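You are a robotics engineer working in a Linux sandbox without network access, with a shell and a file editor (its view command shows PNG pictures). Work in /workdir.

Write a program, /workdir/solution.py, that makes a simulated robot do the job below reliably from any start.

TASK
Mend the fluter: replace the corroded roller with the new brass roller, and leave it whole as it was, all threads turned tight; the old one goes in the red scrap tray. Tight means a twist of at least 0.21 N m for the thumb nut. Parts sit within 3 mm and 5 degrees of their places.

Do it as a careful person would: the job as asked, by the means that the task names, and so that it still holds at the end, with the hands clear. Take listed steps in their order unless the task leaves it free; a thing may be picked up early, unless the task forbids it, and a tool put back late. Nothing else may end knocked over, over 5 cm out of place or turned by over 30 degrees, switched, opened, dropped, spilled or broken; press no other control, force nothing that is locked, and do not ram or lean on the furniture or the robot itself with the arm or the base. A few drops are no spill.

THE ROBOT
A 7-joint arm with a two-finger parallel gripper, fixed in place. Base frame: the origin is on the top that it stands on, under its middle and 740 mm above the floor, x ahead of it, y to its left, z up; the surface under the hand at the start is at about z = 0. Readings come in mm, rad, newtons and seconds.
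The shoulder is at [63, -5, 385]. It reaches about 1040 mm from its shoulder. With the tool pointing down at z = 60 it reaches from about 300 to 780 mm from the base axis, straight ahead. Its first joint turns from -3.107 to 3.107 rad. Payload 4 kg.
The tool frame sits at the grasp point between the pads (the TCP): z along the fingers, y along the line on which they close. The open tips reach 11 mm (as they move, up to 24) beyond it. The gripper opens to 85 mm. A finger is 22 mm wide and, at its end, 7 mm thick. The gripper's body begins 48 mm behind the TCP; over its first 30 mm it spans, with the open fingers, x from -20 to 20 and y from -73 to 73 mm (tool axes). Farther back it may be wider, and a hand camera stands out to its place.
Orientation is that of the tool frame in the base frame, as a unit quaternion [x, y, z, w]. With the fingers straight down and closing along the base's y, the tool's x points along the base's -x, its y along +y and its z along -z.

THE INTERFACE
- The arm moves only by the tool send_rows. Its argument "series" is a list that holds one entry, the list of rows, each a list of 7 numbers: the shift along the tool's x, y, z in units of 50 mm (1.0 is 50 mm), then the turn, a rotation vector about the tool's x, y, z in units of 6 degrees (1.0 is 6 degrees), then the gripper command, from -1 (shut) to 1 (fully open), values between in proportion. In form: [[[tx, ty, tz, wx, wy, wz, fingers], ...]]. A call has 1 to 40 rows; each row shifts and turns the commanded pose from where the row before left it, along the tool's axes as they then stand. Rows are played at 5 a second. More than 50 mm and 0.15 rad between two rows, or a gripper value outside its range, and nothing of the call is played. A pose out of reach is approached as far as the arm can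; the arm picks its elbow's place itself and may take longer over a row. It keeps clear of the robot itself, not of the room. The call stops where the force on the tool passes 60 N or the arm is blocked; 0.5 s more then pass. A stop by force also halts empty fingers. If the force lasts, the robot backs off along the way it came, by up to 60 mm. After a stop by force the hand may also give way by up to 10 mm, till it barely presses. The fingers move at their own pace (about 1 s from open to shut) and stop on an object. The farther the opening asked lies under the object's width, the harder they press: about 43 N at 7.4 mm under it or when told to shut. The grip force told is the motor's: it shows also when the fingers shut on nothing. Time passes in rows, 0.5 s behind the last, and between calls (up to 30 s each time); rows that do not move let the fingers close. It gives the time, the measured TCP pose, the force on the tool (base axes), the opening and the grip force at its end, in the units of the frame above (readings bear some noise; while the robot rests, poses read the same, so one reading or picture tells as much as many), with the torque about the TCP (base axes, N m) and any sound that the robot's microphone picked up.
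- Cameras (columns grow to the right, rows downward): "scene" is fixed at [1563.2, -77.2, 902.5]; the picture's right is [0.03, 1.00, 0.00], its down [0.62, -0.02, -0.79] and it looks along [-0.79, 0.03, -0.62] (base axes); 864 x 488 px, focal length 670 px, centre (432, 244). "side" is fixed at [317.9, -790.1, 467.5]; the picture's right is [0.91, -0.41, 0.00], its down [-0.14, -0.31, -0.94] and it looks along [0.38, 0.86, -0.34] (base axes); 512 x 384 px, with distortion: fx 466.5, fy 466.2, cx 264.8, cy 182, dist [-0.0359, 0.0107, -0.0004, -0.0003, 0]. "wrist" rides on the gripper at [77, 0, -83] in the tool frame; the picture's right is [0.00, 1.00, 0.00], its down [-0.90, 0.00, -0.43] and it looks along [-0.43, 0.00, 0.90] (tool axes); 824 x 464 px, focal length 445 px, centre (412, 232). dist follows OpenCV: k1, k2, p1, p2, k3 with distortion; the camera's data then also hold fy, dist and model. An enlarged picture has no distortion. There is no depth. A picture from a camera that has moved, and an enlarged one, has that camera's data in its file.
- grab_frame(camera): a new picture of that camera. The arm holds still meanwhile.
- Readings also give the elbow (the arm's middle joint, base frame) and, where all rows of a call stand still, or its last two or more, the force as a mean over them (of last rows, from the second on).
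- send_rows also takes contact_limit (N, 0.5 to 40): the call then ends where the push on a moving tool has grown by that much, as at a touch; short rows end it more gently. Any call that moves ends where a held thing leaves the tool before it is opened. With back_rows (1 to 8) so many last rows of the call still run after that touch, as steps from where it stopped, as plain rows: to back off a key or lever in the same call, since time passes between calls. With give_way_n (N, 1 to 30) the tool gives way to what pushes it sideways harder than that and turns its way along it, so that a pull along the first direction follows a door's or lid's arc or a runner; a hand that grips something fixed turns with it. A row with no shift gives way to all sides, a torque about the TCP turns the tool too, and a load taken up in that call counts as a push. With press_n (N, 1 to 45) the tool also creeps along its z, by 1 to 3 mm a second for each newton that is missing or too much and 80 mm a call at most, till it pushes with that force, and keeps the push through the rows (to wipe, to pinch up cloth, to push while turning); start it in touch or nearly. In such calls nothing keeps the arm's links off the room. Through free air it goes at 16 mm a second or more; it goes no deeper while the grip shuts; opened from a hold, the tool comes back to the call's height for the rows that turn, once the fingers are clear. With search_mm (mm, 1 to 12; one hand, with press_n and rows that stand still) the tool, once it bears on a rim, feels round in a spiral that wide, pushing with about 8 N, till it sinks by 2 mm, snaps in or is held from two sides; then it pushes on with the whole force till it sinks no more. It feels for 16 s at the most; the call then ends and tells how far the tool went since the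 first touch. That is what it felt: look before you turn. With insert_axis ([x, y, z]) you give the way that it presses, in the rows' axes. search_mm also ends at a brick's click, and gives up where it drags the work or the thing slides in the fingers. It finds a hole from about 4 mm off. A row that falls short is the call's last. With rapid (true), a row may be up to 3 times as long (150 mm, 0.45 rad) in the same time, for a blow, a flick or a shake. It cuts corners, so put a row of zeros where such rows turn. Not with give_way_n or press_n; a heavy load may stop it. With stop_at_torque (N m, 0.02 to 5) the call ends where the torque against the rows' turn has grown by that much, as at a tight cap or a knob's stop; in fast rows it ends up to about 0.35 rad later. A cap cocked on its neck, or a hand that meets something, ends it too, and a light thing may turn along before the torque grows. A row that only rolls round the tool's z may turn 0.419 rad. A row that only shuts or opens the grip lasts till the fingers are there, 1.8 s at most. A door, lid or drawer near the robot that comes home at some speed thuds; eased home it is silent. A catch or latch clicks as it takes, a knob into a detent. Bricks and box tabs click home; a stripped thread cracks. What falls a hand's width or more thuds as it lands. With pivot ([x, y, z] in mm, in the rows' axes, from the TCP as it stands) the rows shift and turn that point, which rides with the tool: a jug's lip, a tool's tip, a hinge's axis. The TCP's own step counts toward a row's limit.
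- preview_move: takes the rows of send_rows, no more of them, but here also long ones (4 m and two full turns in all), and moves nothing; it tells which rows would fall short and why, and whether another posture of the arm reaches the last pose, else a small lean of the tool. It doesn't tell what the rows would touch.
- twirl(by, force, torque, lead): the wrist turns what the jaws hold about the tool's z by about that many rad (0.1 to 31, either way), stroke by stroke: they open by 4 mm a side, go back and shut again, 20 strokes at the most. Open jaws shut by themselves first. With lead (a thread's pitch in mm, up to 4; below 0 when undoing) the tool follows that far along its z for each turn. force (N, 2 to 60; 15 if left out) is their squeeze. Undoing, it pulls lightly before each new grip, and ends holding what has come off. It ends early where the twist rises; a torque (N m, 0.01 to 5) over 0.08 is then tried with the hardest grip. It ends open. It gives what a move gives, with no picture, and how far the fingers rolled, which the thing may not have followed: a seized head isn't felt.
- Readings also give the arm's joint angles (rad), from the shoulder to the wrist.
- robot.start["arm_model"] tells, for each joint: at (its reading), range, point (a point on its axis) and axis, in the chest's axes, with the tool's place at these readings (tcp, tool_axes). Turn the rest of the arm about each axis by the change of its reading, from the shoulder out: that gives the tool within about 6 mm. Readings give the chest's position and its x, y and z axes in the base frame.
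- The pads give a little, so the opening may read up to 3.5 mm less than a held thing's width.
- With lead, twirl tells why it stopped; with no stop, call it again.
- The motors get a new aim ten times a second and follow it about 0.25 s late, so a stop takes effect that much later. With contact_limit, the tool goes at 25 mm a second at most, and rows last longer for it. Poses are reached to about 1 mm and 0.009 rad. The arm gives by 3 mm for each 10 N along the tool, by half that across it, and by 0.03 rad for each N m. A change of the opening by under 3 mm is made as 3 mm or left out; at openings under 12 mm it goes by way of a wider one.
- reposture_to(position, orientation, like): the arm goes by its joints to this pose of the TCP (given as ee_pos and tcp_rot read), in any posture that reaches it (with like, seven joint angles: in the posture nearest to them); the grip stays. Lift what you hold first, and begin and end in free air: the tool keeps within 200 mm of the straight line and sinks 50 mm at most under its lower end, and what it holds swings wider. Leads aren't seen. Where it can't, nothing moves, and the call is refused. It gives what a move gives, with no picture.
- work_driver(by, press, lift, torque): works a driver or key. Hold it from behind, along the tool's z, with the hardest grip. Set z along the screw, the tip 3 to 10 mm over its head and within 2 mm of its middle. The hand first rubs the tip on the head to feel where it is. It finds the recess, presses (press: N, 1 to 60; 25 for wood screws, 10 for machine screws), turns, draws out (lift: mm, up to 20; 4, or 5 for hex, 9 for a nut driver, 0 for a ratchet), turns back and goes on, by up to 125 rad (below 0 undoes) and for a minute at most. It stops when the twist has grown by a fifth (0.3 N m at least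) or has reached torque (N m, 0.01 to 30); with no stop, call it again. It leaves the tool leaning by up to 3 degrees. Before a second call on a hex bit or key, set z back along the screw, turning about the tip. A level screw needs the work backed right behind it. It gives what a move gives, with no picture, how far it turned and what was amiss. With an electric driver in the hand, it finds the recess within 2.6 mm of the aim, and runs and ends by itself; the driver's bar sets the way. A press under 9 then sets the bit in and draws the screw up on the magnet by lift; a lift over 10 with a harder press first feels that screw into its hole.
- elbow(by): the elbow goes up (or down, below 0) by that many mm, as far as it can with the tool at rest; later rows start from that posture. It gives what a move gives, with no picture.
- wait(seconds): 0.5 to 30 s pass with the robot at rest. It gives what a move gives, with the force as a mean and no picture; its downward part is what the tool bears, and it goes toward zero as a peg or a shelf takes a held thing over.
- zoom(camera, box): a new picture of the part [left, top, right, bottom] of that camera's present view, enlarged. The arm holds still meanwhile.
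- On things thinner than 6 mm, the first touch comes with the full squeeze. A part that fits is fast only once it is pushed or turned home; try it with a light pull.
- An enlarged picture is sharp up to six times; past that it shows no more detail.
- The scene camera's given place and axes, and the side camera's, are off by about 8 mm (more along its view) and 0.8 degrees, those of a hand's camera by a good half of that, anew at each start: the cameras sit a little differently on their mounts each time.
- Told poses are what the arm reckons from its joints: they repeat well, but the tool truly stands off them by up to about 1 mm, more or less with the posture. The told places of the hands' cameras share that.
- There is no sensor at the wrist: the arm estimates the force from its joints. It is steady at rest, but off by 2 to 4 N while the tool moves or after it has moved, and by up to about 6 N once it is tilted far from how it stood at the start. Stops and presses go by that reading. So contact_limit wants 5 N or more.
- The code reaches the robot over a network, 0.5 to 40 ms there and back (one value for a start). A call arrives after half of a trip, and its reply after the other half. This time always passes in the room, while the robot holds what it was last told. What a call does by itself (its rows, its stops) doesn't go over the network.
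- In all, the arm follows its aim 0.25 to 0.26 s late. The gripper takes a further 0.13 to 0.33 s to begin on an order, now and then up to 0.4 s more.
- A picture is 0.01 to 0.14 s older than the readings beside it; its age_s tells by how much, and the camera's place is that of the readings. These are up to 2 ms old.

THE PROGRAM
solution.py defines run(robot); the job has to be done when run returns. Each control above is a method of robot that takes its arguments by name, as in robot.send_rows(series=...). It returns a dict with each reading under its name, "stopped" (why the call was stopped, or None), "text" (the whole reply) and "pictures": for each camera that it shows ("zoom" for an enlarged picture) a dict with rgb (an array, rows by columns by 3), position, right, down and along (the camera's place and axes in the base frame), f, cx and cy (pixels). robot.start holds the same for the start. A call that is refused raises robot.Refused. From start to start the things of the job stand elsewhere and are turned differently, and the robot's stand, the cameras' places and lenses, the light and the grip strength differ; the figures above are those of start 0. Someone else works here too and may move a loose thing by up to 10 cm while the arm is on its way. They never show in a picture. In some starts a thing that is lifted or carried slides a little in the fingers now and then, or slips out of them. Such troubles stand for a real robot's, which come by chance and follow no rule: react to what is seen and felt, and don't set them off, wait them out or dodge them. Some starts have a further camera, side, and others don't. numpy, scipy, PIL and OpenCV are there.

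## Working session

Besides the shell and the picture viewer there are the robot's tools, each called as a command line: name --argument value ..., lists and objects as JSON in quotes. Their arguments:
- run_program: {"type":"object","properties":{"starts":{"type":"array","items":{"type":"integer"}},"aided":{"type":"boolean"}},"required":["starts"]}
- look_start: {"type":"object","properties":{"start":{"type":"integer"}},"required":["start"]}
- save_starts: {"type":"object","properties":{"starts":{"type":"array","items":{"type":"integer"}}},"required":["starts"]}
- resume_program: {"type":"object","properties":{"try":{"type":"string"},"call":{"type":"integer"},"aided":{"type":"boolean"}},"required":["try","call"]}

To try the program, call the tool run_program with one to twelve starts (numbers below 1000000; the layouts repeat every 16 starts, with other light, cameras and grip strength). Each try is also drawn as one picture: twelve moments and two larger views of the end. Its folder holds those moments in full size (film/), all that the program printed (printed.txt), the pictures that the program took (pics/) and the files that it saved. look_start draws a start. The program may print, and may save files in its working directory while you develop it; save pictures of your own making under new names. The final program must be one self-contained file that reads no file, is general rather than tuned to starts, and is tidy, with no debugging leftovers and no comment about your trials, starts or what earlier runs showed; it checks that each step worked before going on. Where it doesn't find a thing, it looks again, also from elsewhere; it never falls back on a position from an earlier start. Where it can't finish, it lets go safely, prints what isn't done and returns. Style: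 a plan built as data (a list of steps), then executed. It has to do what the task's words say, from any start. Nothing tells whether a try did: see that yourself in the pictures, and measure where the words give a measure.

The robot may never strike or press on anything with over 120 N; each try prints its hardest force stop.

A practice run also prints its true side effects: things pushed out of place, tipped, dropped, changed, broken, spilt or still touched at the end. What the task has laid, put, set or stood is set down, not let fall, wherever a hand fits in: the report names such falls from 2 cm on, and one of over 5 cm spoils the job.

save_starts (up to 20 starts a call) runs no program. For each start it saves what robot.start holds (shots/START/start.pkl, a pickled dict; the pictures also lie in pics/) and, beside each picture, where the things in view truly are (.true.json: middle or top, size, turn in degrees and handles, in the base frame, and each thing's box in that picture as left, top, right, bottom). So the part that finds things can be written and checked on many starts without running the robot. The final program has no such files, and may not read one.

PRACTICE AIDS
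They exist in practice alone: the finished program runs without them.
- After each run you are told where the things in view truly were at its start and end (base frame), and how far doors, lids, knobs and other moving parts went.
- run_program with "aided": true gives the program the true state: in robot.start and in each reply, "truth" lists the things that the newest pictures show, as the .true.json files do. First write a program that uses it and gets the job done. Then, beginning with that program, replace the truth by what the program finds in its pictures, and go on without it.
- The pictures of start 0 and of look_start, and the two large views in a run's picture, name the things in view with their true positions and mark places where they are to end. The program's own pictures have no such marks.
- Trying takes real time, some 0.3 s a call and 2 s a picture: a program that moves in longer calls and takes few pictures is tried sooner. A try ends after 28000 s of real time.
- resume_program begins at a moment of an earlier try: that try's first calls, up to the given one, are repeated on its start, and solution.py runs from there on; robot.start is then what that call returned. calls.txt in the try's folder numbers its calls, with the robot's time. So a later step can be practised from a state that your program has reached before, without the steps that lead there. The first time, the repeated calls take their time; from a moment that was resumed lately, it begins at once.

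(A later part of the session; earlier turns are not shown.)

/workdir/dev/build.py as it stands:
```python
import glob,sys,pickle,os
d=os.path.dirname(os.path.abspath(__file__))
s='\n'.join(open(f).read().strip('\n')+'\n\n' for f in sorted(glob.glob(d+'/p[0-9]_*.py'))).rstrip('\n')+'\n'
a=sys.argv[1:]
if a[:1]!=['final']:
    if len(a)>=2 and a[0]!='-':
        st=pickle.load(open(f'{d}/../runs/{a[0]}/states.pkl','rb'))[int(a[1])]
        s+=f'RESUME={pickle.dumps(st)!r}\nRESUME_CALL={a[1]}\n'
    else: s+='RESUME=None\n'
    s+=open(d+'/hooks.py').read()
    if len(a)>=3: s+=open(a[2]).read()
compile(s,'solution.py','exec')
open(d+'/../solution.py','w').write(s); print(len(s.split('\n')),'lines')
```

View /workdir/runs/022_start23/film.png

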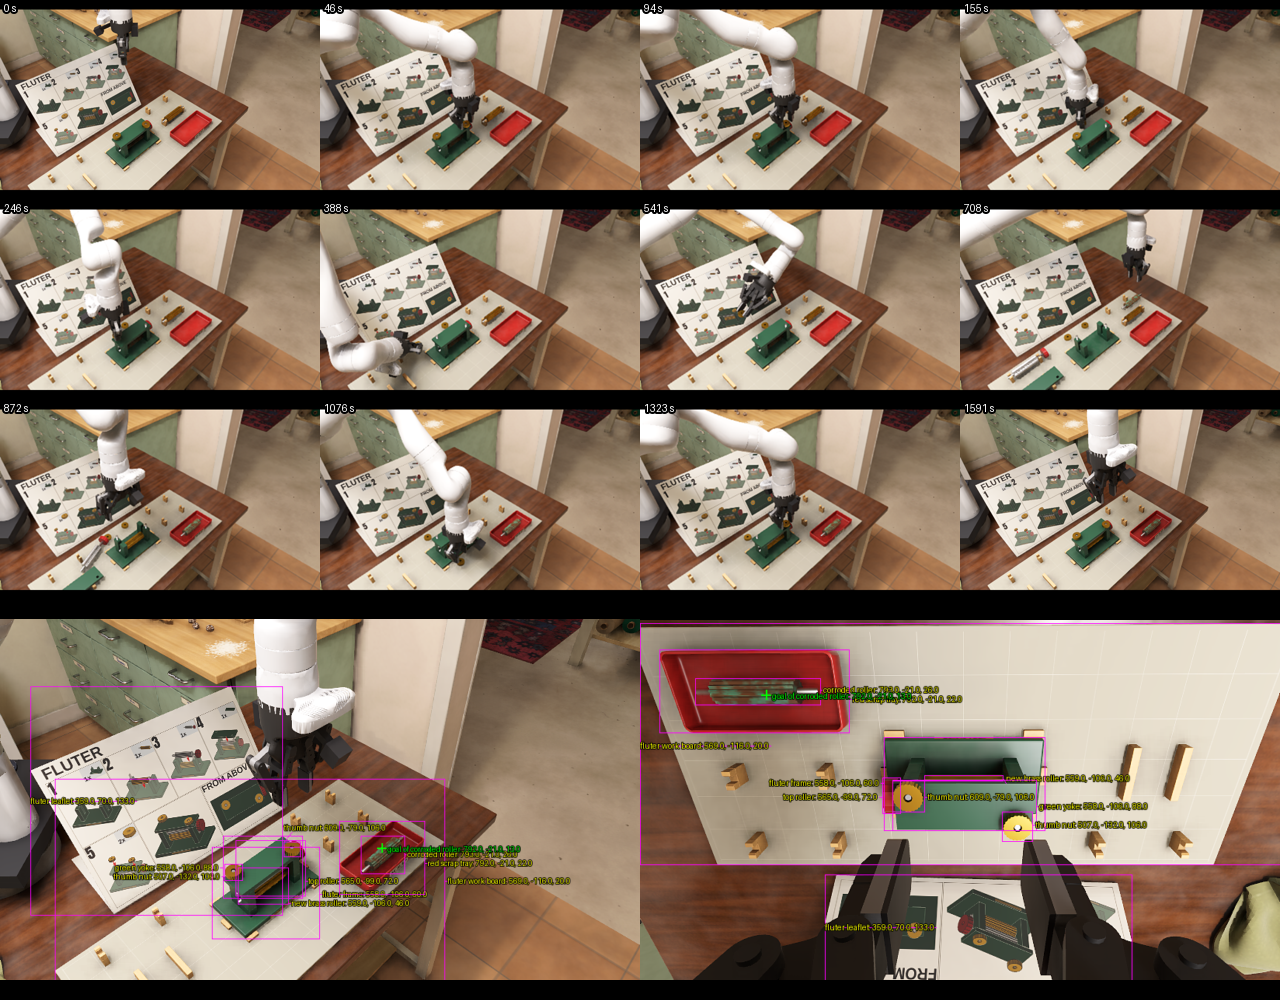

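```bash
cd /workdir/runs; for r in 020* 021* 022*; do echo $r drops $(grep -c '!! DROP' $r/log.txt) slips $(grep -c 'STOP.*left the tool' $r/log.txt) sounds $(grep -c SOUND $r/log.txt) $(grep '!! DROP' $r/log.txt | sed -e 's/.*DROP //' -e 's/\[[^,]*, [^,]*, \([0-9]*\)\..*/\1/' | tr '\n' ';'); done; grep -n "feel\|grip" 022_start23/log.txt | sed -n '1,400p' | awk '$2>=409 && $2<=412 || $2>=473 && $2<=476 || $2>=662 && $2<=665' | cut -c1-150
```

```text
020_start0 drops 3 slips 1 sounds 0 brass roller 108;knob-side nut 154;far nut 165;
020_start1 drops 2 slips 0 sounds 0 knob-side nut 165;knob-side nut 165;
020_start10 drops 1 slips 2 sounds 0 corroded roller 184;
020_start14 drops 1 slips 1 sounds 0 yoke 165;
020_start15 drops 2 slips 0 sounds 0 top roller 165;knob-side nut 165;
020_start20 drops 3 slips 0 sounds 0 far nut 165;yoke 165;top roller 165;
020_start3 drops 1 slips 0 sounds 0 far nut 167;
020_start9 drops 6 slips 0 sounds 0 far nut 74;yoke 165;top roller 165;brass roller 65;yoke 165;knob-side nut 165;
021_start14 drops 1 slips 2 sounds 0 far nut 167;
021_start17 drops 5 slips 0 sounds 0 knob-side nut 165;yoke 165;yoke 141;knob-side nut 120;far nut 165;
021_start18 drops 6 slips 0 sounds 0 knob-side nut 150;far nut 55;yoke 38;top roller 165;brass roller 66;yoke 165;
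021_start23 drops 3 slips 1 sounds 0 yoke 165;yoke 165;knob-side nut 132;
021_start24 drops 3 slips 0 sounds 0 corroded roller 184;knob-side nut 77;far nut 160;
021_start26 drops 4 slips 0 sounds 0 yoke 136;corroded roller 184;knob-side nut 165;far nut 132;
021_start3 drops 6 slips 0 sounds 0 yoke 165;top roller 165;brass roller 98;top roller 165;yoke 155;far nut 165;
021_start9 drops 3 slips 0 sounds 0 knob-side nut 166;yoke 136;far nut 121;
022_start0 drops 4 slips 1 sounds 0 far nut 122;top roller 165;corroded roller 154;brass roller 165;
022_start10 drops 4 slips 4 sounds 0 yoke 165;top roller 155;brass roller 165;far nut 165;
022_start12 drops 8 slips 0 sounds 0 knob-side nut 59;far nut 98;yoke 165;top roller 165;brass roller 99;top roller 98;knob-side nut 98;far nut 78;
022_start14 drops 3 slips 0 sounds 0 knob-side nut 165;corroded roller 260;knob-side nut 88;
022_start18 drops 2 slips 0 sounds 0 knob-side nut 74;yoke 165;
022_start23 drops 5 slips 4 sounds 0 knob-side nut 93;far nut 71;corroded roller 222;top roller 165;knob-side nut 165;
022_start3 drops 4 slips 0 sounds 0 knob-side nut 167;corroded roller 184;knob-side nut 152;far nut 154;
022_start5 drops 4 slips 1 sounds 0 far nut 34;yoke 165;knob-side nut 165;far nut 66;
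170: 410  796.9     feel False [225.0, -103.3, 69.3, 0.2, -0.1] goal z 68.9 [-0.6, 1.5, 0.1]
171: 411  802.0     feel False [225.8, -102.4, 39.0, 0.2, 0.2] goal z 34.9 [-0.3, 1.2, 4.8]
207: 474  902.5     feel False [-0.2, -0.1, 125.6, 179.8, -0.2] goal z 125.0 [-1.2, 1.4, -1.2]
208: 475  908.9     feel True [-0.4, -0.1, 85.7, 179.7, -0.3] goal z 81.0 [-1.1, 1.2, -2.4]
294: 663 1283.4     feel False [53.7, -15.9, 159.2, -50.0, 0.1] goal z 160.2 [0.1, 1.9, 0.0]
295: 664 1288.1     feel True [54.1, -16.1, 133.8, -50.0, 0.2] goal z 129.2 [0.5, 1.6, 2.8]
```

```bash
cd /workdir/runs; ls 022_start23/film; sed -n '179,197p' 022_start23/calls.txt | cut -c1-120; awk '$1>=179 && $1<=197' 022_start23/log.txt | cut -c1-190; grep -h "^.*END" 022*/log.txt
```

```text
00_0s.png
01_46s.png
02_94s.png
03_155s.png
04_246s.png
05_388s.png
06_541s.png
07_708s.png
08_872s.png
09_1076s.png
10_1323s.png
11_1591s.png
179 370.6 s grab_frame
180 377.1 s send_rows
181 377.9 s send_rows
182 377.9 s grab_frame
183 383.0 s send_rows
184 387.9 s send_rows
185 390.2 s send_rows
186 391.7 s send_rows
187 393.2 s send_rows
188 395.7 s send_rows
189 402.2 s send_rows
190 407.4 s send_rows
191 411.2 s send_rows
192 412.6 s send_rows
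193 413.9 s send_rows
194 416.3 s send_rows
195 418.0 s send_rows
196 423.5 s reposture_to
197 424.8 s send_rows
 179  370.6   spot far nut 2 0.99 [-92.1, 105.6, 10.2, 135.1, 0.0] up -1.00 ERR [0.4, -0.2, 1.2] yaw -36.0 tilt 180
 182  377.9   inspect far nut 0.99 [-92.4, 105.2, 10.0, 135.1, 0.5] ERR [0.2, -0.7, 1.0] yaw -36.0 tilt 180 | F [-0.3, -0.3, 0.0, -0.1] ERR [0.9, -0.9, 0.0] yaw -0.2 
 182  377.9     grasp cost 2.9 clash -2.0 [10.7, -0.0, 24.0, 45.3] open 43.4 lean 45
 184  387.9     feel False [-122.2, 87.9, 58.5, -150.0, -44.8] goal z 59.5 [1.8, 0.9, 3.1]
 185  390.2     feel False [-101.0, 100.0, 34.1, -150.0, -44.8] goal z 34.6 [2.2, 0.5, 3.2]
 186  391.7     grip 29.7 42.4 [-101.2, 100.0, 34.0, -150.0, -44.8]
 190  407.4     feel False [-64.3, 104.8, 52.6, -0.3, 44.8] goal z 53.2 [1.3, -0.2, 1.4]
 191  411.2     feel True [-63.8, 104.6, 33.7, -0.2, 44.8] goal z 30.2 [2.2, 1.1, 2.7]
 193  413.9   turn_over [-65.0, 105.0, 33.2, 0.0, 44.7] [-39.3, 104.5, 24.2, 18.9, -90.0] up 0.00 [-1.44, 1.32, -0.77, 2.2, 1.15, -0.0, 0.72]
 196  418.0    REPOSTURE [-1.789, 1.004, -1.803, 2.04, 0.508, 0.834, 0.677] -> [-0.246, 0.476, 0.002, 1.318, 0.0, 1.346, 0.003] None
 493 1009.5 END [-1.41, 0.45, -1.25, 0.29, -1.2, 0.19, -2.5] [0.55, 1.53, 1.3, 2.23, 1.28, 1.61, 2.36]
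 596 1206.5 END [-0.57, 0.43, -1.03, 0.02, -1.03, 0.32, -2.48] [0.81, 1.58, 1.09, 1.98, 1.04, 1.71, 2.31]
 589 1135.2 END [-1.43, 0.39, -1.23, 0.45, -1.08, 0.09, -2.62] [0.43, 1.46, 1.13, 2.23, 1.34, 1.57, 2.07]
 526 1055.2 END [-1.17, 0.5, -1.15, 0.04, -1.16, 0.09, -2.39] [0.39, 1.44, 1.24, 2.23, 1.18, 1.66, 2.45]
 291  575.0 END [-0.34, 0.32, -1.23, 0.65, -1.02, 0.31, -2.13] [1.22, 1.19, 1.05, 1.98, 1.22, 1.48, 2.5]
 781 1591.2 END [-1.79, 0.04, -1.8, 0.04, -1.11, -0.49, -2.33] [0.68, 1.56, 1.17, 2.4, 1.15, 2.02, 2.53]
 547 1125.2 END [-0.72, 0.18, -1.25, 0.64, -3.06, -2.05, -2.63] [1.28, 1.48, 1.67, 2.47, 1.23, 1.99, 2.6]
 515 1059.9 END [-0.27, 0.41, -1.04, 0.33, -1.18, 0.08, -2.52] [1.29, 1.51, 1.25, 2.26, 1.18, 1.55, 2.21]
```

View /workdir/runs/022_start23/film/05_388s.png

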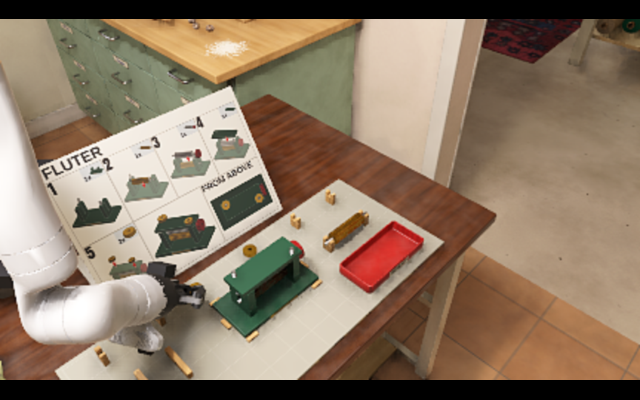

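```bash
cd /workdir/dev; python3 build.py
```

```text
1785 lines
```

run_program --starts '[32,33,34,35,36,37,38,39,40,41,42,43]' --aided false

```text
start 32: the program ran to its end; ended at 940 s after 443 calls; force stops 0; side effects: none; picture: runs/023_start32/film.png
truly, at the start (base frame, mm): new brass roller middle [722.0, 49.0, 33.0], turned 45.0 degrees; top roller middle [565.0, -99.0, 72.0], turned 45.0 degrees; green yoke middle [559.0, -106.0, 88.0], turned 45.0 degrees; thumb nut middle [508.0, -133.0, 106.0], turned 45.0 degrees; thumb nut middle [610.0, -79.0, 106.0], turned 45.0 degrees; corroded roller middle [558.0, -106.0, 46.0], turned 45.0 degrees; red scrap tray top [792.0, -21.0, 13.0], turned 45.0 degrees; fluter frame middle [559.0, -106.0, 60.0], turned 45.0 degrees; fluter work board middle [569.0, -117.0, 20.0], turned 45.0 degrees; fluter leaflet middle [353.0, 88.0, 133.0], turned 40.0 degrees
truly, at the end (base frame, mm): new brass roller middle [560.0, -106.0, 46.0], turned 45.0 degrees; top roller middle [566.0, -100.0, 72.0], turned 45.0 degrees; green yoke middle [559.0, -107.0, 88.0], turned 45.0 degrees; thumb nut middle [508.0, -133.0, 106.0], turned 102.0 degrees; thumb nut middle [610.0, -80.0, 106.0], turned 9.0 degrees; corroded roller middle [793.0, -23.0, 26.0], turned 46.0 degrees; red scrap tray top [792.0, -21.0, 13.0], turned 45.0 degrees; fluter frame middle [559.0, -107.0, 60.0], turned 45.0 degrees; fluter work board middle [569.0, -117.0, 20.0], turned 45.0 degrees; red scrap tray middle [792.0, -21.0, 22.0], turned 45.0 degrees; fluter leaflet middle [353.0, 88.0, 133.0], turned 40.0 degrees
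The fluter is mended, and the corroded roller lies in the scrap tray.

start 33: the program ran to its end; ended at 916 s after 439 calls; force stops 0; side effects: none; picture: runs/023_start33/film.png
truly, at the start (base frame, mm): new brass roller middle [476.0, 545.0, 33.0], turned 90.0 degrees; top roller middle [469.0, 329.0, 72.0], turned 90.0 degrees; green yoke middle [470.0, 320.0, 88.0], turned 90.0 degrees; thumb nut middle [453.0, 265.0, 106.0], turned 90.0 degrees; thumb nut middle [487.0, 375.0, 106.0], turned 90.0 degrees; corroded roller middle [470.0, 320.0, 46.0], turned 90.0 degrees; red scrap tray top [575.0, 545.0, 13.0], turned 90.0 degrees; fluter frame middle [470.0, 320.0, 60.0], turned 90.0 degrees; fluter work board middle [485.0, 320.0, 20.0], turned 90.0 degrees
truly, at the end (base frame, mm): new brass roller middle [471.0, 321.0, 46.0], turned 90.0 degrees; top roller middle [471.0, 331.0, 72.0], turned 90.0 degrees; green yoke middle [471.0, 321.0, 88.0], turned 90.0 degrees; thumb nut middle [454.0, 266.0, 106.0], turned 55.0 degrees; thumb nut middle [488.0, 376.0, 106.0], turned -157.0 degrees; corroded roller middle [571.0, 535.0, 26.0], turned 90.0 degrees; red scrap tray top [575.0, 545.0, 13.0], turned 90.0 degrees; fluter frame middle [471.0, 321.0, 60.0], turned 90.0 degrees; fluter work board middle [485.0, 320.0, 20.0], turned 90.0 degrees; red scrap tray middle [575.0, 545.0, 22.0], turned 90.0 degrees; fluter leaflet middle [186.0, 332.0, 133.0], turned 95.0 degrees
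The fluter is mended, and the corroded roller lies in the scrap tray.

start 34: the program ran to its end; ended at 950 s after 450 calls; force stops 0; side effects: none; picture: runs/023_start34/film.png
truly, at the start (base frame, mm): new brass roller middle [476.0, 545.0, 33.0], turned 90.0 degrees; top roller middle [469.0, 329.0, 72.0], turned 90.0 degrees; green yoke middle [470.0, 320.0, 88.0], turned 90.0 degrees; thumb nut middle [453.0, 265.0, 106.0], turned 90.0 degrees; thumb nut middle [487.0, 375.0, 106.0], turned 90.0 degrees; corroded roller middle [470.0, 320.0, 46.0], turned 90.0 degrees; red scrap tray top [575.0, 545.0, 13.0], turned 90.0 degrees; fluter leaflet middle [212.0, 329.0, 133.0], turned 91.0 degrees; fluter frame middle [470.0, 320.0, 60.0], turned 90.0 degrees
truly, at the end (base frame, mm): new brass roller middle [471.0, 320.0, 46.0], turned 90.0 degrees; top roller middle [471.0, 330.0, 72.0], turned 90.0 degrees; green yoke middle [470.0, 320.0, 88.0], turned 90.0 degrees; thumb nut middle [453.0, 265.0, 106.0], turned 54.0 degrees; thumb nut middle [487.0, 375.0, 106.0], turned -141.0 degrees; corroded roller middle [577.0, 535.0, 26.0], turned 91.0 degrees; red scrap tray top [575.0, 545.0, 13.0], turned 90.0 degrees; fluter frame middle [470.0, 320.0, 60.0], turned 90.0 degrees; fluter work board middle [485.0, 320.0, 20.0], turned 90.0 degrees; red scrap tray middle [575.0, 545.0, 22.0], turned 90.0 degrees; fluter leaflet middle [212.0, 329.0, 133.0], turned 91.0 degrees
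The fluter is mended, and the corroded roller lies in the scrap tray.

start 35: the program ran to its end; ended at 850 s after 394 calls; force stops 0; side effects: none; picture: runs/023_start35/film.png
truly, at the start (base frame, mm): new brass roller middle [375.0, 156.0, 33.0], turned 135.0 degrees; top roller middle [523.0, -1.0, 72.0], turned 135.0 degrees; green yoke middle [530.0, -7.0, 88.0], turned 135.0 degrees; thumb nut middle [557.0, -58.0, 106.0], turned 135.0 degrees; thumb nut middle [503.0, 44.0, 106.0], turned 135.0 degrees; corroded roller middle [530.0, -7.0, 46.0], turned 135.0 degrees; red scrap tray top [487.0, 200.0, 13.0], turned 131.0 degrees; fluter leaflet middle [360.0, -240.0, 133.0], turned 142.0 degrees; fluter frame middle [530.0, -7.0, 60.0], turned 135.0 degrees
truly, at the end (base frame, mm): new brass roller middle [531.0, -7.0, 46.0], turned 135.0 degrees; top roller middle [524.0, 1.0, 72.0], turned 135.0 degrees; green yoke middle [531.0, -5.0, 88.0], turned 135.0 degrees; thumb nut middle [558.0, -57.0, 106.0], turned 128.0 degrees; thumb nut middle [504.0, 44.0, 106.0], turned -160.0 degrees; corroded roller middle [487.0, 203.0, 26.0], turned 131.0 degrees; red scrap tray top [487.0, 201.0, 13.0], turned 131.0 degrees; fluter frame middle [531.0, -6.0, 60.0], turned 135.0 degrees; fluter work board middle [541.0, 4.0, 20.0], turned 135.0 degrees; red scrap tray middle [487.0, 201.0, 22.0], turned 131.0 degrees
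The fluter is mended, and the corroded roller lies in the scrap tray.

start 36: the program ran to its end; ended at 881 s after 351 calls; force stops 0; side effects: none; picture: runs/023_start36/film.png
truly, at the start (base frame, mm): new brass roller middle [476.0, 545.0, 33.0], turned 90.0 degrees; top roller middle [469.0, 329.0, 72.0], turned 90.0 degrees; green yoke middle [470.0, 320.0, 88.0], turned 90.0 degrees; thumb nut middle [453.0, 265.0, 106.0], turned 90.0 degrees; thumb nut middle [487.0, 375.0, 106.0], turned 90.0 degrees; corroded roller middle [470.0, 320.0, 46.0], turned 90.0 degrees; red scrap tray top [583.0, 410.0, 13.0], turned 89.0 degrees; fluter frame middle [470.0, 320.0, 60.0], turned 90.0 degrees; fluter leaflet middle [197.0, 302.0, 133.0], turned 94.0 degrees; fluter work board middle [485.0, 320.0, 20.0], turned 90.0 degrees; red scrap tray middle [583.0, 410.0, 22.0], turned 89.0 degrees
truly, at the end (base frame, mm): new brass roller middle [471.0, 320.0, 46.0], turned 90.0 degrees; top roller middle [471.0, 330.0, 72.0], turned 90.0 degrees; green yoke middle [471.0, 319.0, 88.0], turned 90.0 degrees; thumb nut middle [453.0, 265.0, 106.0], turned 54.0 degrees; thumb nut middle [488.0, 375.0, 106.0], turned 62.0 degrees; corroded roller middle [584.0, 409.0, 26.0], turned 90.0 degrees; red scrap tray top [583.0, 410.0, 13.0], turned 89.0 degrees; fluter frame middle [471.0, 320.0, 60.0], turned 90.0 degrees; red scrap tray middle [583.0, 410.0, 22.0], turned 89.0 degrees; fluter work board middle [485.0, 320.0, 20.0], turned 90.0 degrees; fluter leaflet middle [197.0, 302.0, 133.0], turned 94.0 degrees
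The fluter is mended, and the corroded roller lies in the scrap tray.

start 37: the program ran to its end; ended at 867 s after 469 calls; force stops 0; side effects: none; picture: runs/023_start37/film.png
truly, at the start (base frame, mm): new brass roller middle [476.0, 545.0, 33.0], turned 90.0 degrees; top roller middle [469.0, 329.0, 72.0], turned 90.0 degrees; green yoke middle [470.0, 320.0, 88.0], turned 90.0 degrees; thumb nut middle [453.0, 265.0, 106.0], turned 90.0 degrees; thumb nut middle [487.0, 375.0, 106.0], turned 90.0 degrees; corroded roller middle [470.0, 320.0, 46.0], turned 90.0 degrees; red scrap tray top [575.0, 545.0, 13.0], turned 90.0 degrees; fluter frame middle [470.0, 320.0, 60.0], turned 90.0 degrees; fluter work board middle [485.0, 320.0, 20.0], turned 90.0 degrees; fluter leaflet middle [197.0, 321.0, 133.0], turned 88.0 degrees
truly, at the end (base frame, mm): new brass roller middle [471.0, 318.0, 46.0], turned 90.0 degrees; top roller middle [470.0, 330.0, 72.0], turned 90.0 degrees; green yoke middle [470.0, 319.0, 88.0], turned 90.0 degrees; thumb nut middle [411.0, 266.0, 24.0], turned 118.0 degrees; thumb nut middle [487.0, 375.0, 106.0], turned 48.0 degrees; corroded roller middle [577.0, 535.0, 26.0], turned 90.0 degrees; red scrap tray top [575.0, 545.0, 13.0], turned 90.0 degrees; red scrap tray middle [575.0, 545.0, 22.0], turned 90.0 degrees; fluter frame middle [470.0, 320.0, 60.0], turned 90.0 degrees; fluter work board middle [485.0, 320.0, 20.0], turned 90.0 degrees; fluter leaflet middle [197.0, 321.0, 133.0], turned 88.0 degrees
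Stopped: the arm does not get to where it should. Not done:
  move far nut: far stud
  tighten far nut: far stud
  confirm corroded roller: scrap tray
  withdraw

start 38: the program ran to its end; ended at 814 s after 375 calls; force stops 0; side effects: none; picture: runs/023_start38/film.png
truly, at the start (base frame, mm): new brass roller middle [476.0, 545.0, 33.0], turned 90.0 degrees; top roller middle [469.0, 329.0, 72.0], turned 90.0 degrees; green yoke middle [470.0, 320.0, 88.0], turned 90.0 degrees; thumb nut middle [453.0, 265.0, 106.0], turned 90.0 degrees; thumb nut middle [487.0, 375.0, 106.0], turned 90.0 degrees; corroded roller middle [470.0, 320.0, 46.0], turned 90.0 degrees; red scrap tray top [575.0, 545.0, 13.0], turned 90.0 degrees; fluter leaflet middle [189.0, 339.0, 133.0], turned 96.0 degrees; fluter frame middle [470.0, 320.0, 60.0], turned 90.0 degrees; fluter work board middle [485.0, 320.0, 20.0], turned 90.0 degrees
truly, at the end (base frame, mm): new brass roller middle [471.0, 321.0, 46.0], turned 90.0 degrees; top roller middle [471.0, 330.0, 72.0], turned 90.0 degrees; green yoke middle [471.0, 321.0, 88.0], turned 90.0 degrees; thumb nut middle [454.0, 265.0, 106.0], turned 51.0 degrees; thumb nut middle [488.0, 375.0, 106.0], turned 61.0 degrees; corroded roller middle [576.0, 535.0, 26.0], turned 90.0 degrees; red scrap tray top [575.0, 545.0, 13.0], turned 90.0 degrees; fluter frame middle [471.0, 320.0, 60.0], turned 90.0 degrees; fluter work board middle [485.0, 320.0, 20.0], turned 90.0 degrees; red scrap tray middle [575.0, 545.0, 22.0], turned 90.0 degrees; fluter leaflet middle [189.0, 339.0, 133.0], turned 96.0 degrees
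The fluter is mended, and the corroded roller lies in the scrap tray.

start 39: the program ran to its end; ended at 884 s after 421 calls; force stops 0; side effects: none; picture: runs/023_start39/film.png
truly, at the start (base frame, mm): new brass roller middle [722.0, 49.0, 33.0], turned 45.0 degrees; top roller middle [565.0, -99.0, 72.0], turned 45.0 degrees; green yoke middle [559.0, -106.0, 88.0], turned 45.0 degrees; thumb nut middle [508.0, -133.0, 106.0], turned 45.0 degrees; thumb nut middle [610.0, -79.0, 106.0], turned 45.0 degrees; corroded roller middle [558.0, -106.0, 46.0], turned 45.0 degrees; red scrap tray top [792.0, -21.0, 13.0], turned 45.0 degrees; fluter frame middle [559.0, -106.0, 60.0], turned 45.0 degrees
truly, at the end (base frame, mm): new brass roller middle [559.0, -106.0, 46.0], turned 45.0 degrees; top roller middle [566.0, -100.0, 72.0], turned 45.0 degrees; green yoke middle [558.0, -106.0, 88.0], turned 45.0 degrees; thumb nut middle [508.0, -133.0, 106.0], turned 23.0 degrees; thumb nut middle [610.0, -80.0, 106.0], turned 35.0 degrees; corroded roller middle [785.0, -30.0, 26.0], turned 45.0 degrees; red scrap tray top [792.0, -21.0, 13.0], turned 45.0 degrees; fluter frame middle [559.0, -106.0, 60.0], turned 45.0 degrees; fluter work board middle [569.0, -117.0, 20.0], turned 45.0 degrees; red scrap tray middle [792.0, -21.0, 22.0], turned 45.0 degrees; fluter leaflet middle [359.0, 70.0, 133.0], turned 43.0 degrees
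The fluter is mended, and the corroded roller lies in the scrap tray.

start 40: the program ran to its end; ended at 881 s after 413 calls; force stops 0; side effects: none; picture: runs/023_start40/film.png
truly, at the start (base frame, mm): new brass roller middle [722.0, 49.0, 33.0], turned 45.0 degrees; top roller middle [565.0, -99.0, 72.0], turned 45.0 degrees; green yoke middle [559.0, -106.0, 88.0], turned 45.0 degrees; thumb nut middle [508.0, -133.0, 106.0], turned 45.0 degrees; thumb nut middle [610.0, -79.0, 106.0], turned 45.0 degrees; corroded roller middle [558.0, -106.0, 46.0], turned 45.0 degrees; red scrap tray top [792.0, -21.0, 13.0], turned 45.0 degrees; fluter leaflet middle [353.0, 113.0, 133.0], turned 48.0 degrees
truly, at the end (base frame, mm): new brass roller middle [559.0, -106.0, 46.0], turned 45.0 degrees; top roller middle [567.0, -99.0, 72.0], turned 45.0 degrees; green yoke middle [560.0, -106.0, 88.0], turned 45.0 degrees; thumb nut middle [508.0, -133.0, 106.0], turned 17.0 degrees; thumb nut middle [610.0, -79.0, 106.0], turned 51.0 degrees; corroded roller middle [795.0, -20.0, 26.0], turned 46.0 degrees; red scrap tray top [794.0, -22.0, 13.0], turned 46.0 degrees; fluter frame middle [559.0, -106.0, 60.0], turned 45.0 degrees; fluter work board middle [570.0, -117.0, 20.0], turned 45.0 degrees; red scrap tray middle [794.0, -22.0, 22.0], turned 46.0 degrees
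The fluter is mended, and the corroded roller lies in the scrap tray.

start 41: the program ran to its end; ended at 1350 s after 608 calls; force stops 0; side effects: none; picture: runs/023_start41/film.png
truly, at the start (base frame, mm): new brass roller middle [375.0, 227.0, 33.0], turned 135.0 degrees; top roller middle [523.0, 70.0, 72.0], turned 135.0 degrees; green yoke middle [530.0, 64.0, 88.0], turned 135.0 degrees; thumb nut middle [557.0, 13.0, 106.0], turned 135.0 degrees; thumb nut middle [503.0, 115.0, 106.0], turned 135.0 degrees; corroded roller middle [530.0, 63.0, 46.0], turned 135.0 degrees; red scrap tray top [432.0, 305.0, 13.0], turned -54.0 degrees; fluter leaflet middle [353.0, -177.0, 133.0], turned 129.0 degrees; fluter frame middle [530.0, 64.0, 60.0], turned 135.0 degrees; fluter work board middle [541.0, 74.0, 20.0], turned 135.0 degrees; green shorts middle [743.0, -491.0, 29.0], its own corners (two of the hem, then the upper outer ends) [[782.0, -464.0, 1.0], [700.0, -389.0, 1.0], [605.0, -457.0, 5.0], [685.0, -573.0, 3.0]], the middle of its top edge [668.0, -452.0, 1.0], 19% lying open
truly, at the end (base frame, mm): new brass roller middle [532.0, 64.0, 46.0], turned 135.0 degrees; top roller middle [524.0, 72.0, 72.0], turned 135.0 degrees; green yoke middle [531.0, 66.0, 88.0], turned 135.0 degrees; thumb nut middle [558.0, 14.0, 106.0], turned -90.0 degrees; thumb nut middle [504.0, 115.0, 106.0], turned 99.0 degrees; corroded roller middle [434.0, 307.0, 26.0], turned 126.0 degrees; red scrap tray top [433.0, 305.0, 13.0], turned -54.0 degrees; fluter frame middle [531.0, 65.0, 60.0], turned 135.0 degrees; fluter work board middle [542.0, 75.0, 20.0], turned 135.0 degrees; red scrap tray middle [433.0, 305.0, 22.0], turned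 -54.0 degrees
The fluter is mended, and the corroded roller lies in the scrap tray.

start 42: the program ran to its end; ended at 854 s after 392 calls; force stops 0; side effects: none; picture: runs/023_start42/film.png
truly, at the start (base frame, mm): new brass roller middle [446.0, 156.0, 33.0], turned 135.0 degrees; top roller middle [594.0, -1.0, 72.0], turned 135.0 degrees; green yoke middle [601.0, -7.0, 88.0], turned 135.0 degrees; thumb nut middle [628.0, -58.0, 106.0], turned 135.0 degrees; thumb nut middle [574.0, 44.0, 106.0], turned 135.0 degrees; corroded roller middle [601.0, -7.0, 46.0], turned 135.0 degrees; red scrap tray top [522.0, 210.0, 13.0], turned 121.0 degrees; red scrap tray middle [522.0, 210.0, 22.0], turned 121.0 degrees; fluter frame middle [601.0, -7.0, 60.0], turned 135.0 degrees; fluter work board middle [612.0, 4.0, 20.0], turned 135.0 degrees
truly, at the end (base frame, mm): new brass roller middle [602.0, -8.0, 46.0], turned 135.0 degrees; top roller middle [595.0, 0.0, 72.0], turned 135.0 degrees; green yoke middle [601.0, -6.0, 88.0], turned 135.0 degrees; thumb nut middle [628.0, -58.0, 106.0], turned 30.0 degrees; thumb nut middle [575.0, 44.0, 106.0], turned 137.0 degrees; corroded roller middle [525.0, 209.0, 26.0], turned 121.0 degrees; red scrap tray top [522.0, 210.0, 13.0], turned 121.0 degrees; fluter frame middle [601.0, -7.0, 60.0], turned 135.0 degrees; fluter work board middle [612.0, 4.0, 20.0], turned 135.0 degrees; red scrap tray middle [522.0, 210.0, 22.0], turned 121.0 degrees; fluter leaflet middle [479.0, -261.0, 133.0], turned 137.0 degrees
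The fluter is mended, and the corroded roller lies in the scrap tray.

start 43: the program ran to its end; ended at 816 s after 374 calls; force stops 0; side effects: none; picture: runs/023_start43/film.png
truly, at the start (base frame, mm): new brass roller middle [476.0, 545.0, 33.0], turned 90.0 degrees; top roller middle [469.0, 329.0, 72.0], turned 90.0 degrees; green yoke middle [470.0, 320.0, 88.0], turned 90.0 degrees; thumb nut middle [453.0, 265.0, 106.0], turned 90.0 degrees; thumb nut middle [487.0, 375.0, 106.0], turned 90.0 degrees; corroded roller middle [470.0, 320.0, 46.0], turned 90.0 degrees; red scrap tray top [575.0, 545.0, 13.0], turned 90.0 degrees; fluter frame middle [470.0, 320.0, 60.0], turned 90.0 degrees; fluter work board middle [485.0, 320.0, 20.0], turned 90.0 degrees
truly, at the end (base frame, mm): new brass roller middle [469.0, 320.0, 46.0], turned 90.0 degrees; top roller middle [470.0, 330.0, 72.0], turned 90.0 degrees; green yoke middle [470.0, 320.0, 88.0], turned 90.0 degrees; thumb nut middle [452.0, 265.0, 106.0], turned 48.0 degrees; thumb nut middle [487.0, 375.0, 106.0], turned 56.0 degrees; corroded roller middle [577.0, 536.0, 26.0], turned 90.0 degrees; red scrap tray top [575.0, 545.0, 13.0], turned 90.0 degrees; fluter frame middle [470.0, 320.0, 60.0], turned 90.0 degrees; fluter work board middle [485.0, 320.0, 20.0], turned 90.0 degrees; red scrap tray middle [575.0, 545.0, 22.0], turned 90.0 degrees
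The fluter is mended, and the corroded roller lies in the scrap tray.
```

```bash
cd /workdir/dev; awk '/STEP 13/{f=1} f' ../runs/023_start37/log.txt | cut -c1-260 | head -50
```

```text
 344  705.3 STEP 13 move far nut far stud [0.9, 0.8, 0.3, 1.3, -0.3, 1.0, 0.2]
 346  710.7     feel False [-45.7, 105.1, 94.6, -49.7, -0.3] goal z 95.0 [-0.4, 0.0, 1.3]
 348  711.5   inspect far nut 0.99 [-44.9, 105.6, 23.0, -0.0, -0.0]  | F [0.3, -0.3, 0.1, 0.2] 
 348  711.5     grasp cost 0.0 clash -2.7 [0.0, -0.0, 12.0, 0.0] open 43.4 lean 0
 349  713.4     feel False [-45.7, 105.0, 69.3, -49.6, -0.3] goal z 70.0 [-1.5, -0.1, 0.6]
 350  715.8     feel False [-45.5, 105.3, 34.4, -50.2, 0.2] goal z 35.0 [0.0, 0.3, 0.8]
 351  717.3     grip 29.6 38.0 [-45.5, 105.2, 34.4, -50.2, 0.2]
 354  721.4    STOP stopped in row 2: the held thing left the tool; the commanded pose is now the measured one [-1.5, -0.3, -0.3]
 354  722.5 !! TROUBLE in lower the part slipped out of the fingers [-55.6, 16.3, 165.0, -60.0, -0.0] 0.0
 364  732.3   spot far nut 2 0.68 [195.3, -115.0, 54.2, -179.7, -0.0] up -0.04 
 367  740.3   spot far nut 3 0.76 [195.7, -115.0, 54.2, -179.7, -0.0] up -0.04 
 370  749.3   inspect far nut 0.70 [195.6, -115.3, 54.1, -179.6, -0.0]  | F [0.3, 0.1, 0.1, 0.2] 
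 370  749.3     grasp cost 223.1 clash -10.0 [-0.0, -0.0, 16.3, 55.6] open 43.4 lean 36
 371  749.3    REACH ['out of reach, approached as far as the arm can: row 5 (row 5: joint 4 at its end (1 is at the shoulder); short by 4.0 mm and 0.052 rad)']
 373  761.3     feel True [95.3, -0.9, 123.2, -89.8, -36.4] goal z 95.5 [-0.6, -1.4, 0.6]
 373  761.3 !! TROUBLE in reach_for the hand met something on its way down [95.3, -0.9, 123.2, -89.8, -36.4] 43.5
 379  768.0    REPOSTURE [0.466, 1.002, -0.522, 0.592, -0.04, 2.049, -0.869] -> [0.789, 0.478, -0.017, 1.314, 0.01, 1.351, -0.005] None
 382  774.1   inspect far nut 0.66 [195.7, -115.4, 54.1, -179.6, -0.0]  | F [0.2, 0.2, 0.1, 0.1] 
 389  780.2   spot far nut 2 0.78 [194.8, -116.1, 53.4, 179.9, 0.0] up -0.12 
 392  787.6   inspect far nut 0.83 [194.8, -117.1, 53.3, 180.0, 0.0]  | F [0.2, 0.3, 0.1, 0.1] 
 392  787.6     grasp cost 302.6 clash -9.0 [-0.3, -0.0, 15.9, 49.5] open 43.4 lean 49
 393  787.6    REACH ['out of reach, approached as far as the arm can: row 3 (row 3: joint 4 at its end (1 is at the shoulder); short by 5.0 mm and 0.052 rad)']
 394  789.7    REACH ['out of reach, approached as far as the arm can: row 1 (row 1: joint 4 at its end (1 is at the shoulder); short by 5.0 mm and 0.052 rad)']
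 394  791.0 !! TROUBLE in reach_for the arm does not get to where it should [149.6, -62.6, 165.2, -56.6, -12.1] 43.1
 400  796.1   inspect far nut 0.85 [194.7, -117.4, 53.4, 179.8, 0.0]  | F [0.2, 0.2, 0.1, 0.1] 
 400  796.1     grasp cost 306.1 clash -9.2 [-0.3, -0.0, 16.0, 50.2] open 43.4 lean 50
 401  796.1    REACH ['out of reach, approached as far as the arm can: row 3 (row 3: joint 4 at its end (1 is at the shoulder); short by 6.0 mm and 0.052 rad)']
 402  798.0    REACH ['out of reach, approached as far as the arm can: row 1 (row 1: joint 4 at its end (1 is at the shoulder); short by 6.0 mm and 0.052 rad)']
 402  798.9 !! TROUBLE in reach_for the arm does not get to where it should [149.8, -64.5, 164.2, -56.7, -11.8] 44.1
 408  804.0   inspect far nut 0.84 [194.7, -117.3, 53.5, 179.8, 0.0]  | F [0.2, 0.3, 0.1, 0.1] 
 408  804.0     grasp cost 307.7 clash -9.3 [-0.3, -0.0, 16.0, 50.4] open 43.4 lean 50
 409  804.0    REACH ['out of reach, approached as far as the arm can: row 3 (row 3: joint 4 at its end (1 is at the shoulder); short by 6.0 mm and 0.052 rad)']
 410  806.0    REACH ['out of reach, approached as far as the arm can: row 1 (row 1: joint 4 at its end (1 is at the shoulder); short by 6.0 mm and 0.052 rad)']
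 410  806.9 !! TROUBLE in reach_for the arm does not get to where it should [149.5, -64.4, 165.4, -56.7, -11.8] 43.5
 416  812.2   inspect far nut 0.82 [194.7, -117.4, 53.6, 179.8, 0.0]  | F [0.2, 0.3, 0.1, 0.1] 
 416  812.2     grasp cost 307.7 clash -9.4 [-0.3, -0.0, 16.0, 50.5] open 43.4 lean 50
 417  812.2    REACH ['out of reach, approached as far as the arm can: row 3 (row 3: joint 4 at its end (1 is at the shoulder); short by 6.0 mm and 0.052 rad)']
 418  814.1    REACH ['out of reach, approached as far as the arm can: row 1 (row 1: joint 4 at its end (1 is at the shoulder); short by 6.0 mm and 0.052 rad)']
 418  815.1 !! TROUBLE in reach_for the arm does not get to where it should [149.3, -64.0, 164.5, -57.1, -12.1] 43.1
 424  820.3   inspect far nut 0.78 [194.7, -116.9, 53.8, 179.9, 0.0]  | F [0.2, 0.2, 0.1, 0.0] 
 424  820.3     grasp cost 309.7 clash -9.7 [-0.3, -0.0, 16.0, 50.8] open 43.4 lean 51
 425  820.3    REACH ['out of reach, approached as far as the arm can: row 3 (row 3: joint 4 at its end (1 is at the shoulder); short by 6.0 mm and 0.052 rad)']
 426  822.2    REACH ['out of reach, approached as far as the arm can: row 1 (row 1: joint 4 at its end (1 is at the shoulder); short by 6.0 mm and 0.052 rad)']
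 426  823.2 !! TROUBLE in reach_for the arm does not get to where it should [148.9, -63.7, 165.0, -56.6, -12.0] 44.1
 432  828.2   inspect far nut 0.84 [194.6, -116.4, 54.0, 179.9, 0.0]  | F [0.2, 0.4, 0.1, 0.1] 
 432  828.2     grasp cost 313.0 clash -8.5 [-0.2, -0.0, 16.0, 51.5] open 43.4 lean 52
 433  828.2    REACH ['out of reach, approached as far as the arm can: row 3 (row 3: joint 4 at its end (1 is at the shoulder); short by 9.0 mm and 0.07 rad)']
 434  830.2    REACH ['out of reach, approached as far as the arm can: row 1 (row 1: joint 4 at its end (1 is at the shoulder); short by 6.0 mm and 0.052 rad)']
 434  831.2 !! TROUBLE in reach_for the arm does not get to where it should [151.4, -65.3, 163.9, -55.9, -11.4] 43.5
 440  836.3   inspect far nut 0.86 [194.4, -116.3, 54.1, 179.8, 0.0]  | F [0.2, 0.3, 0.1, 0.1] 
```

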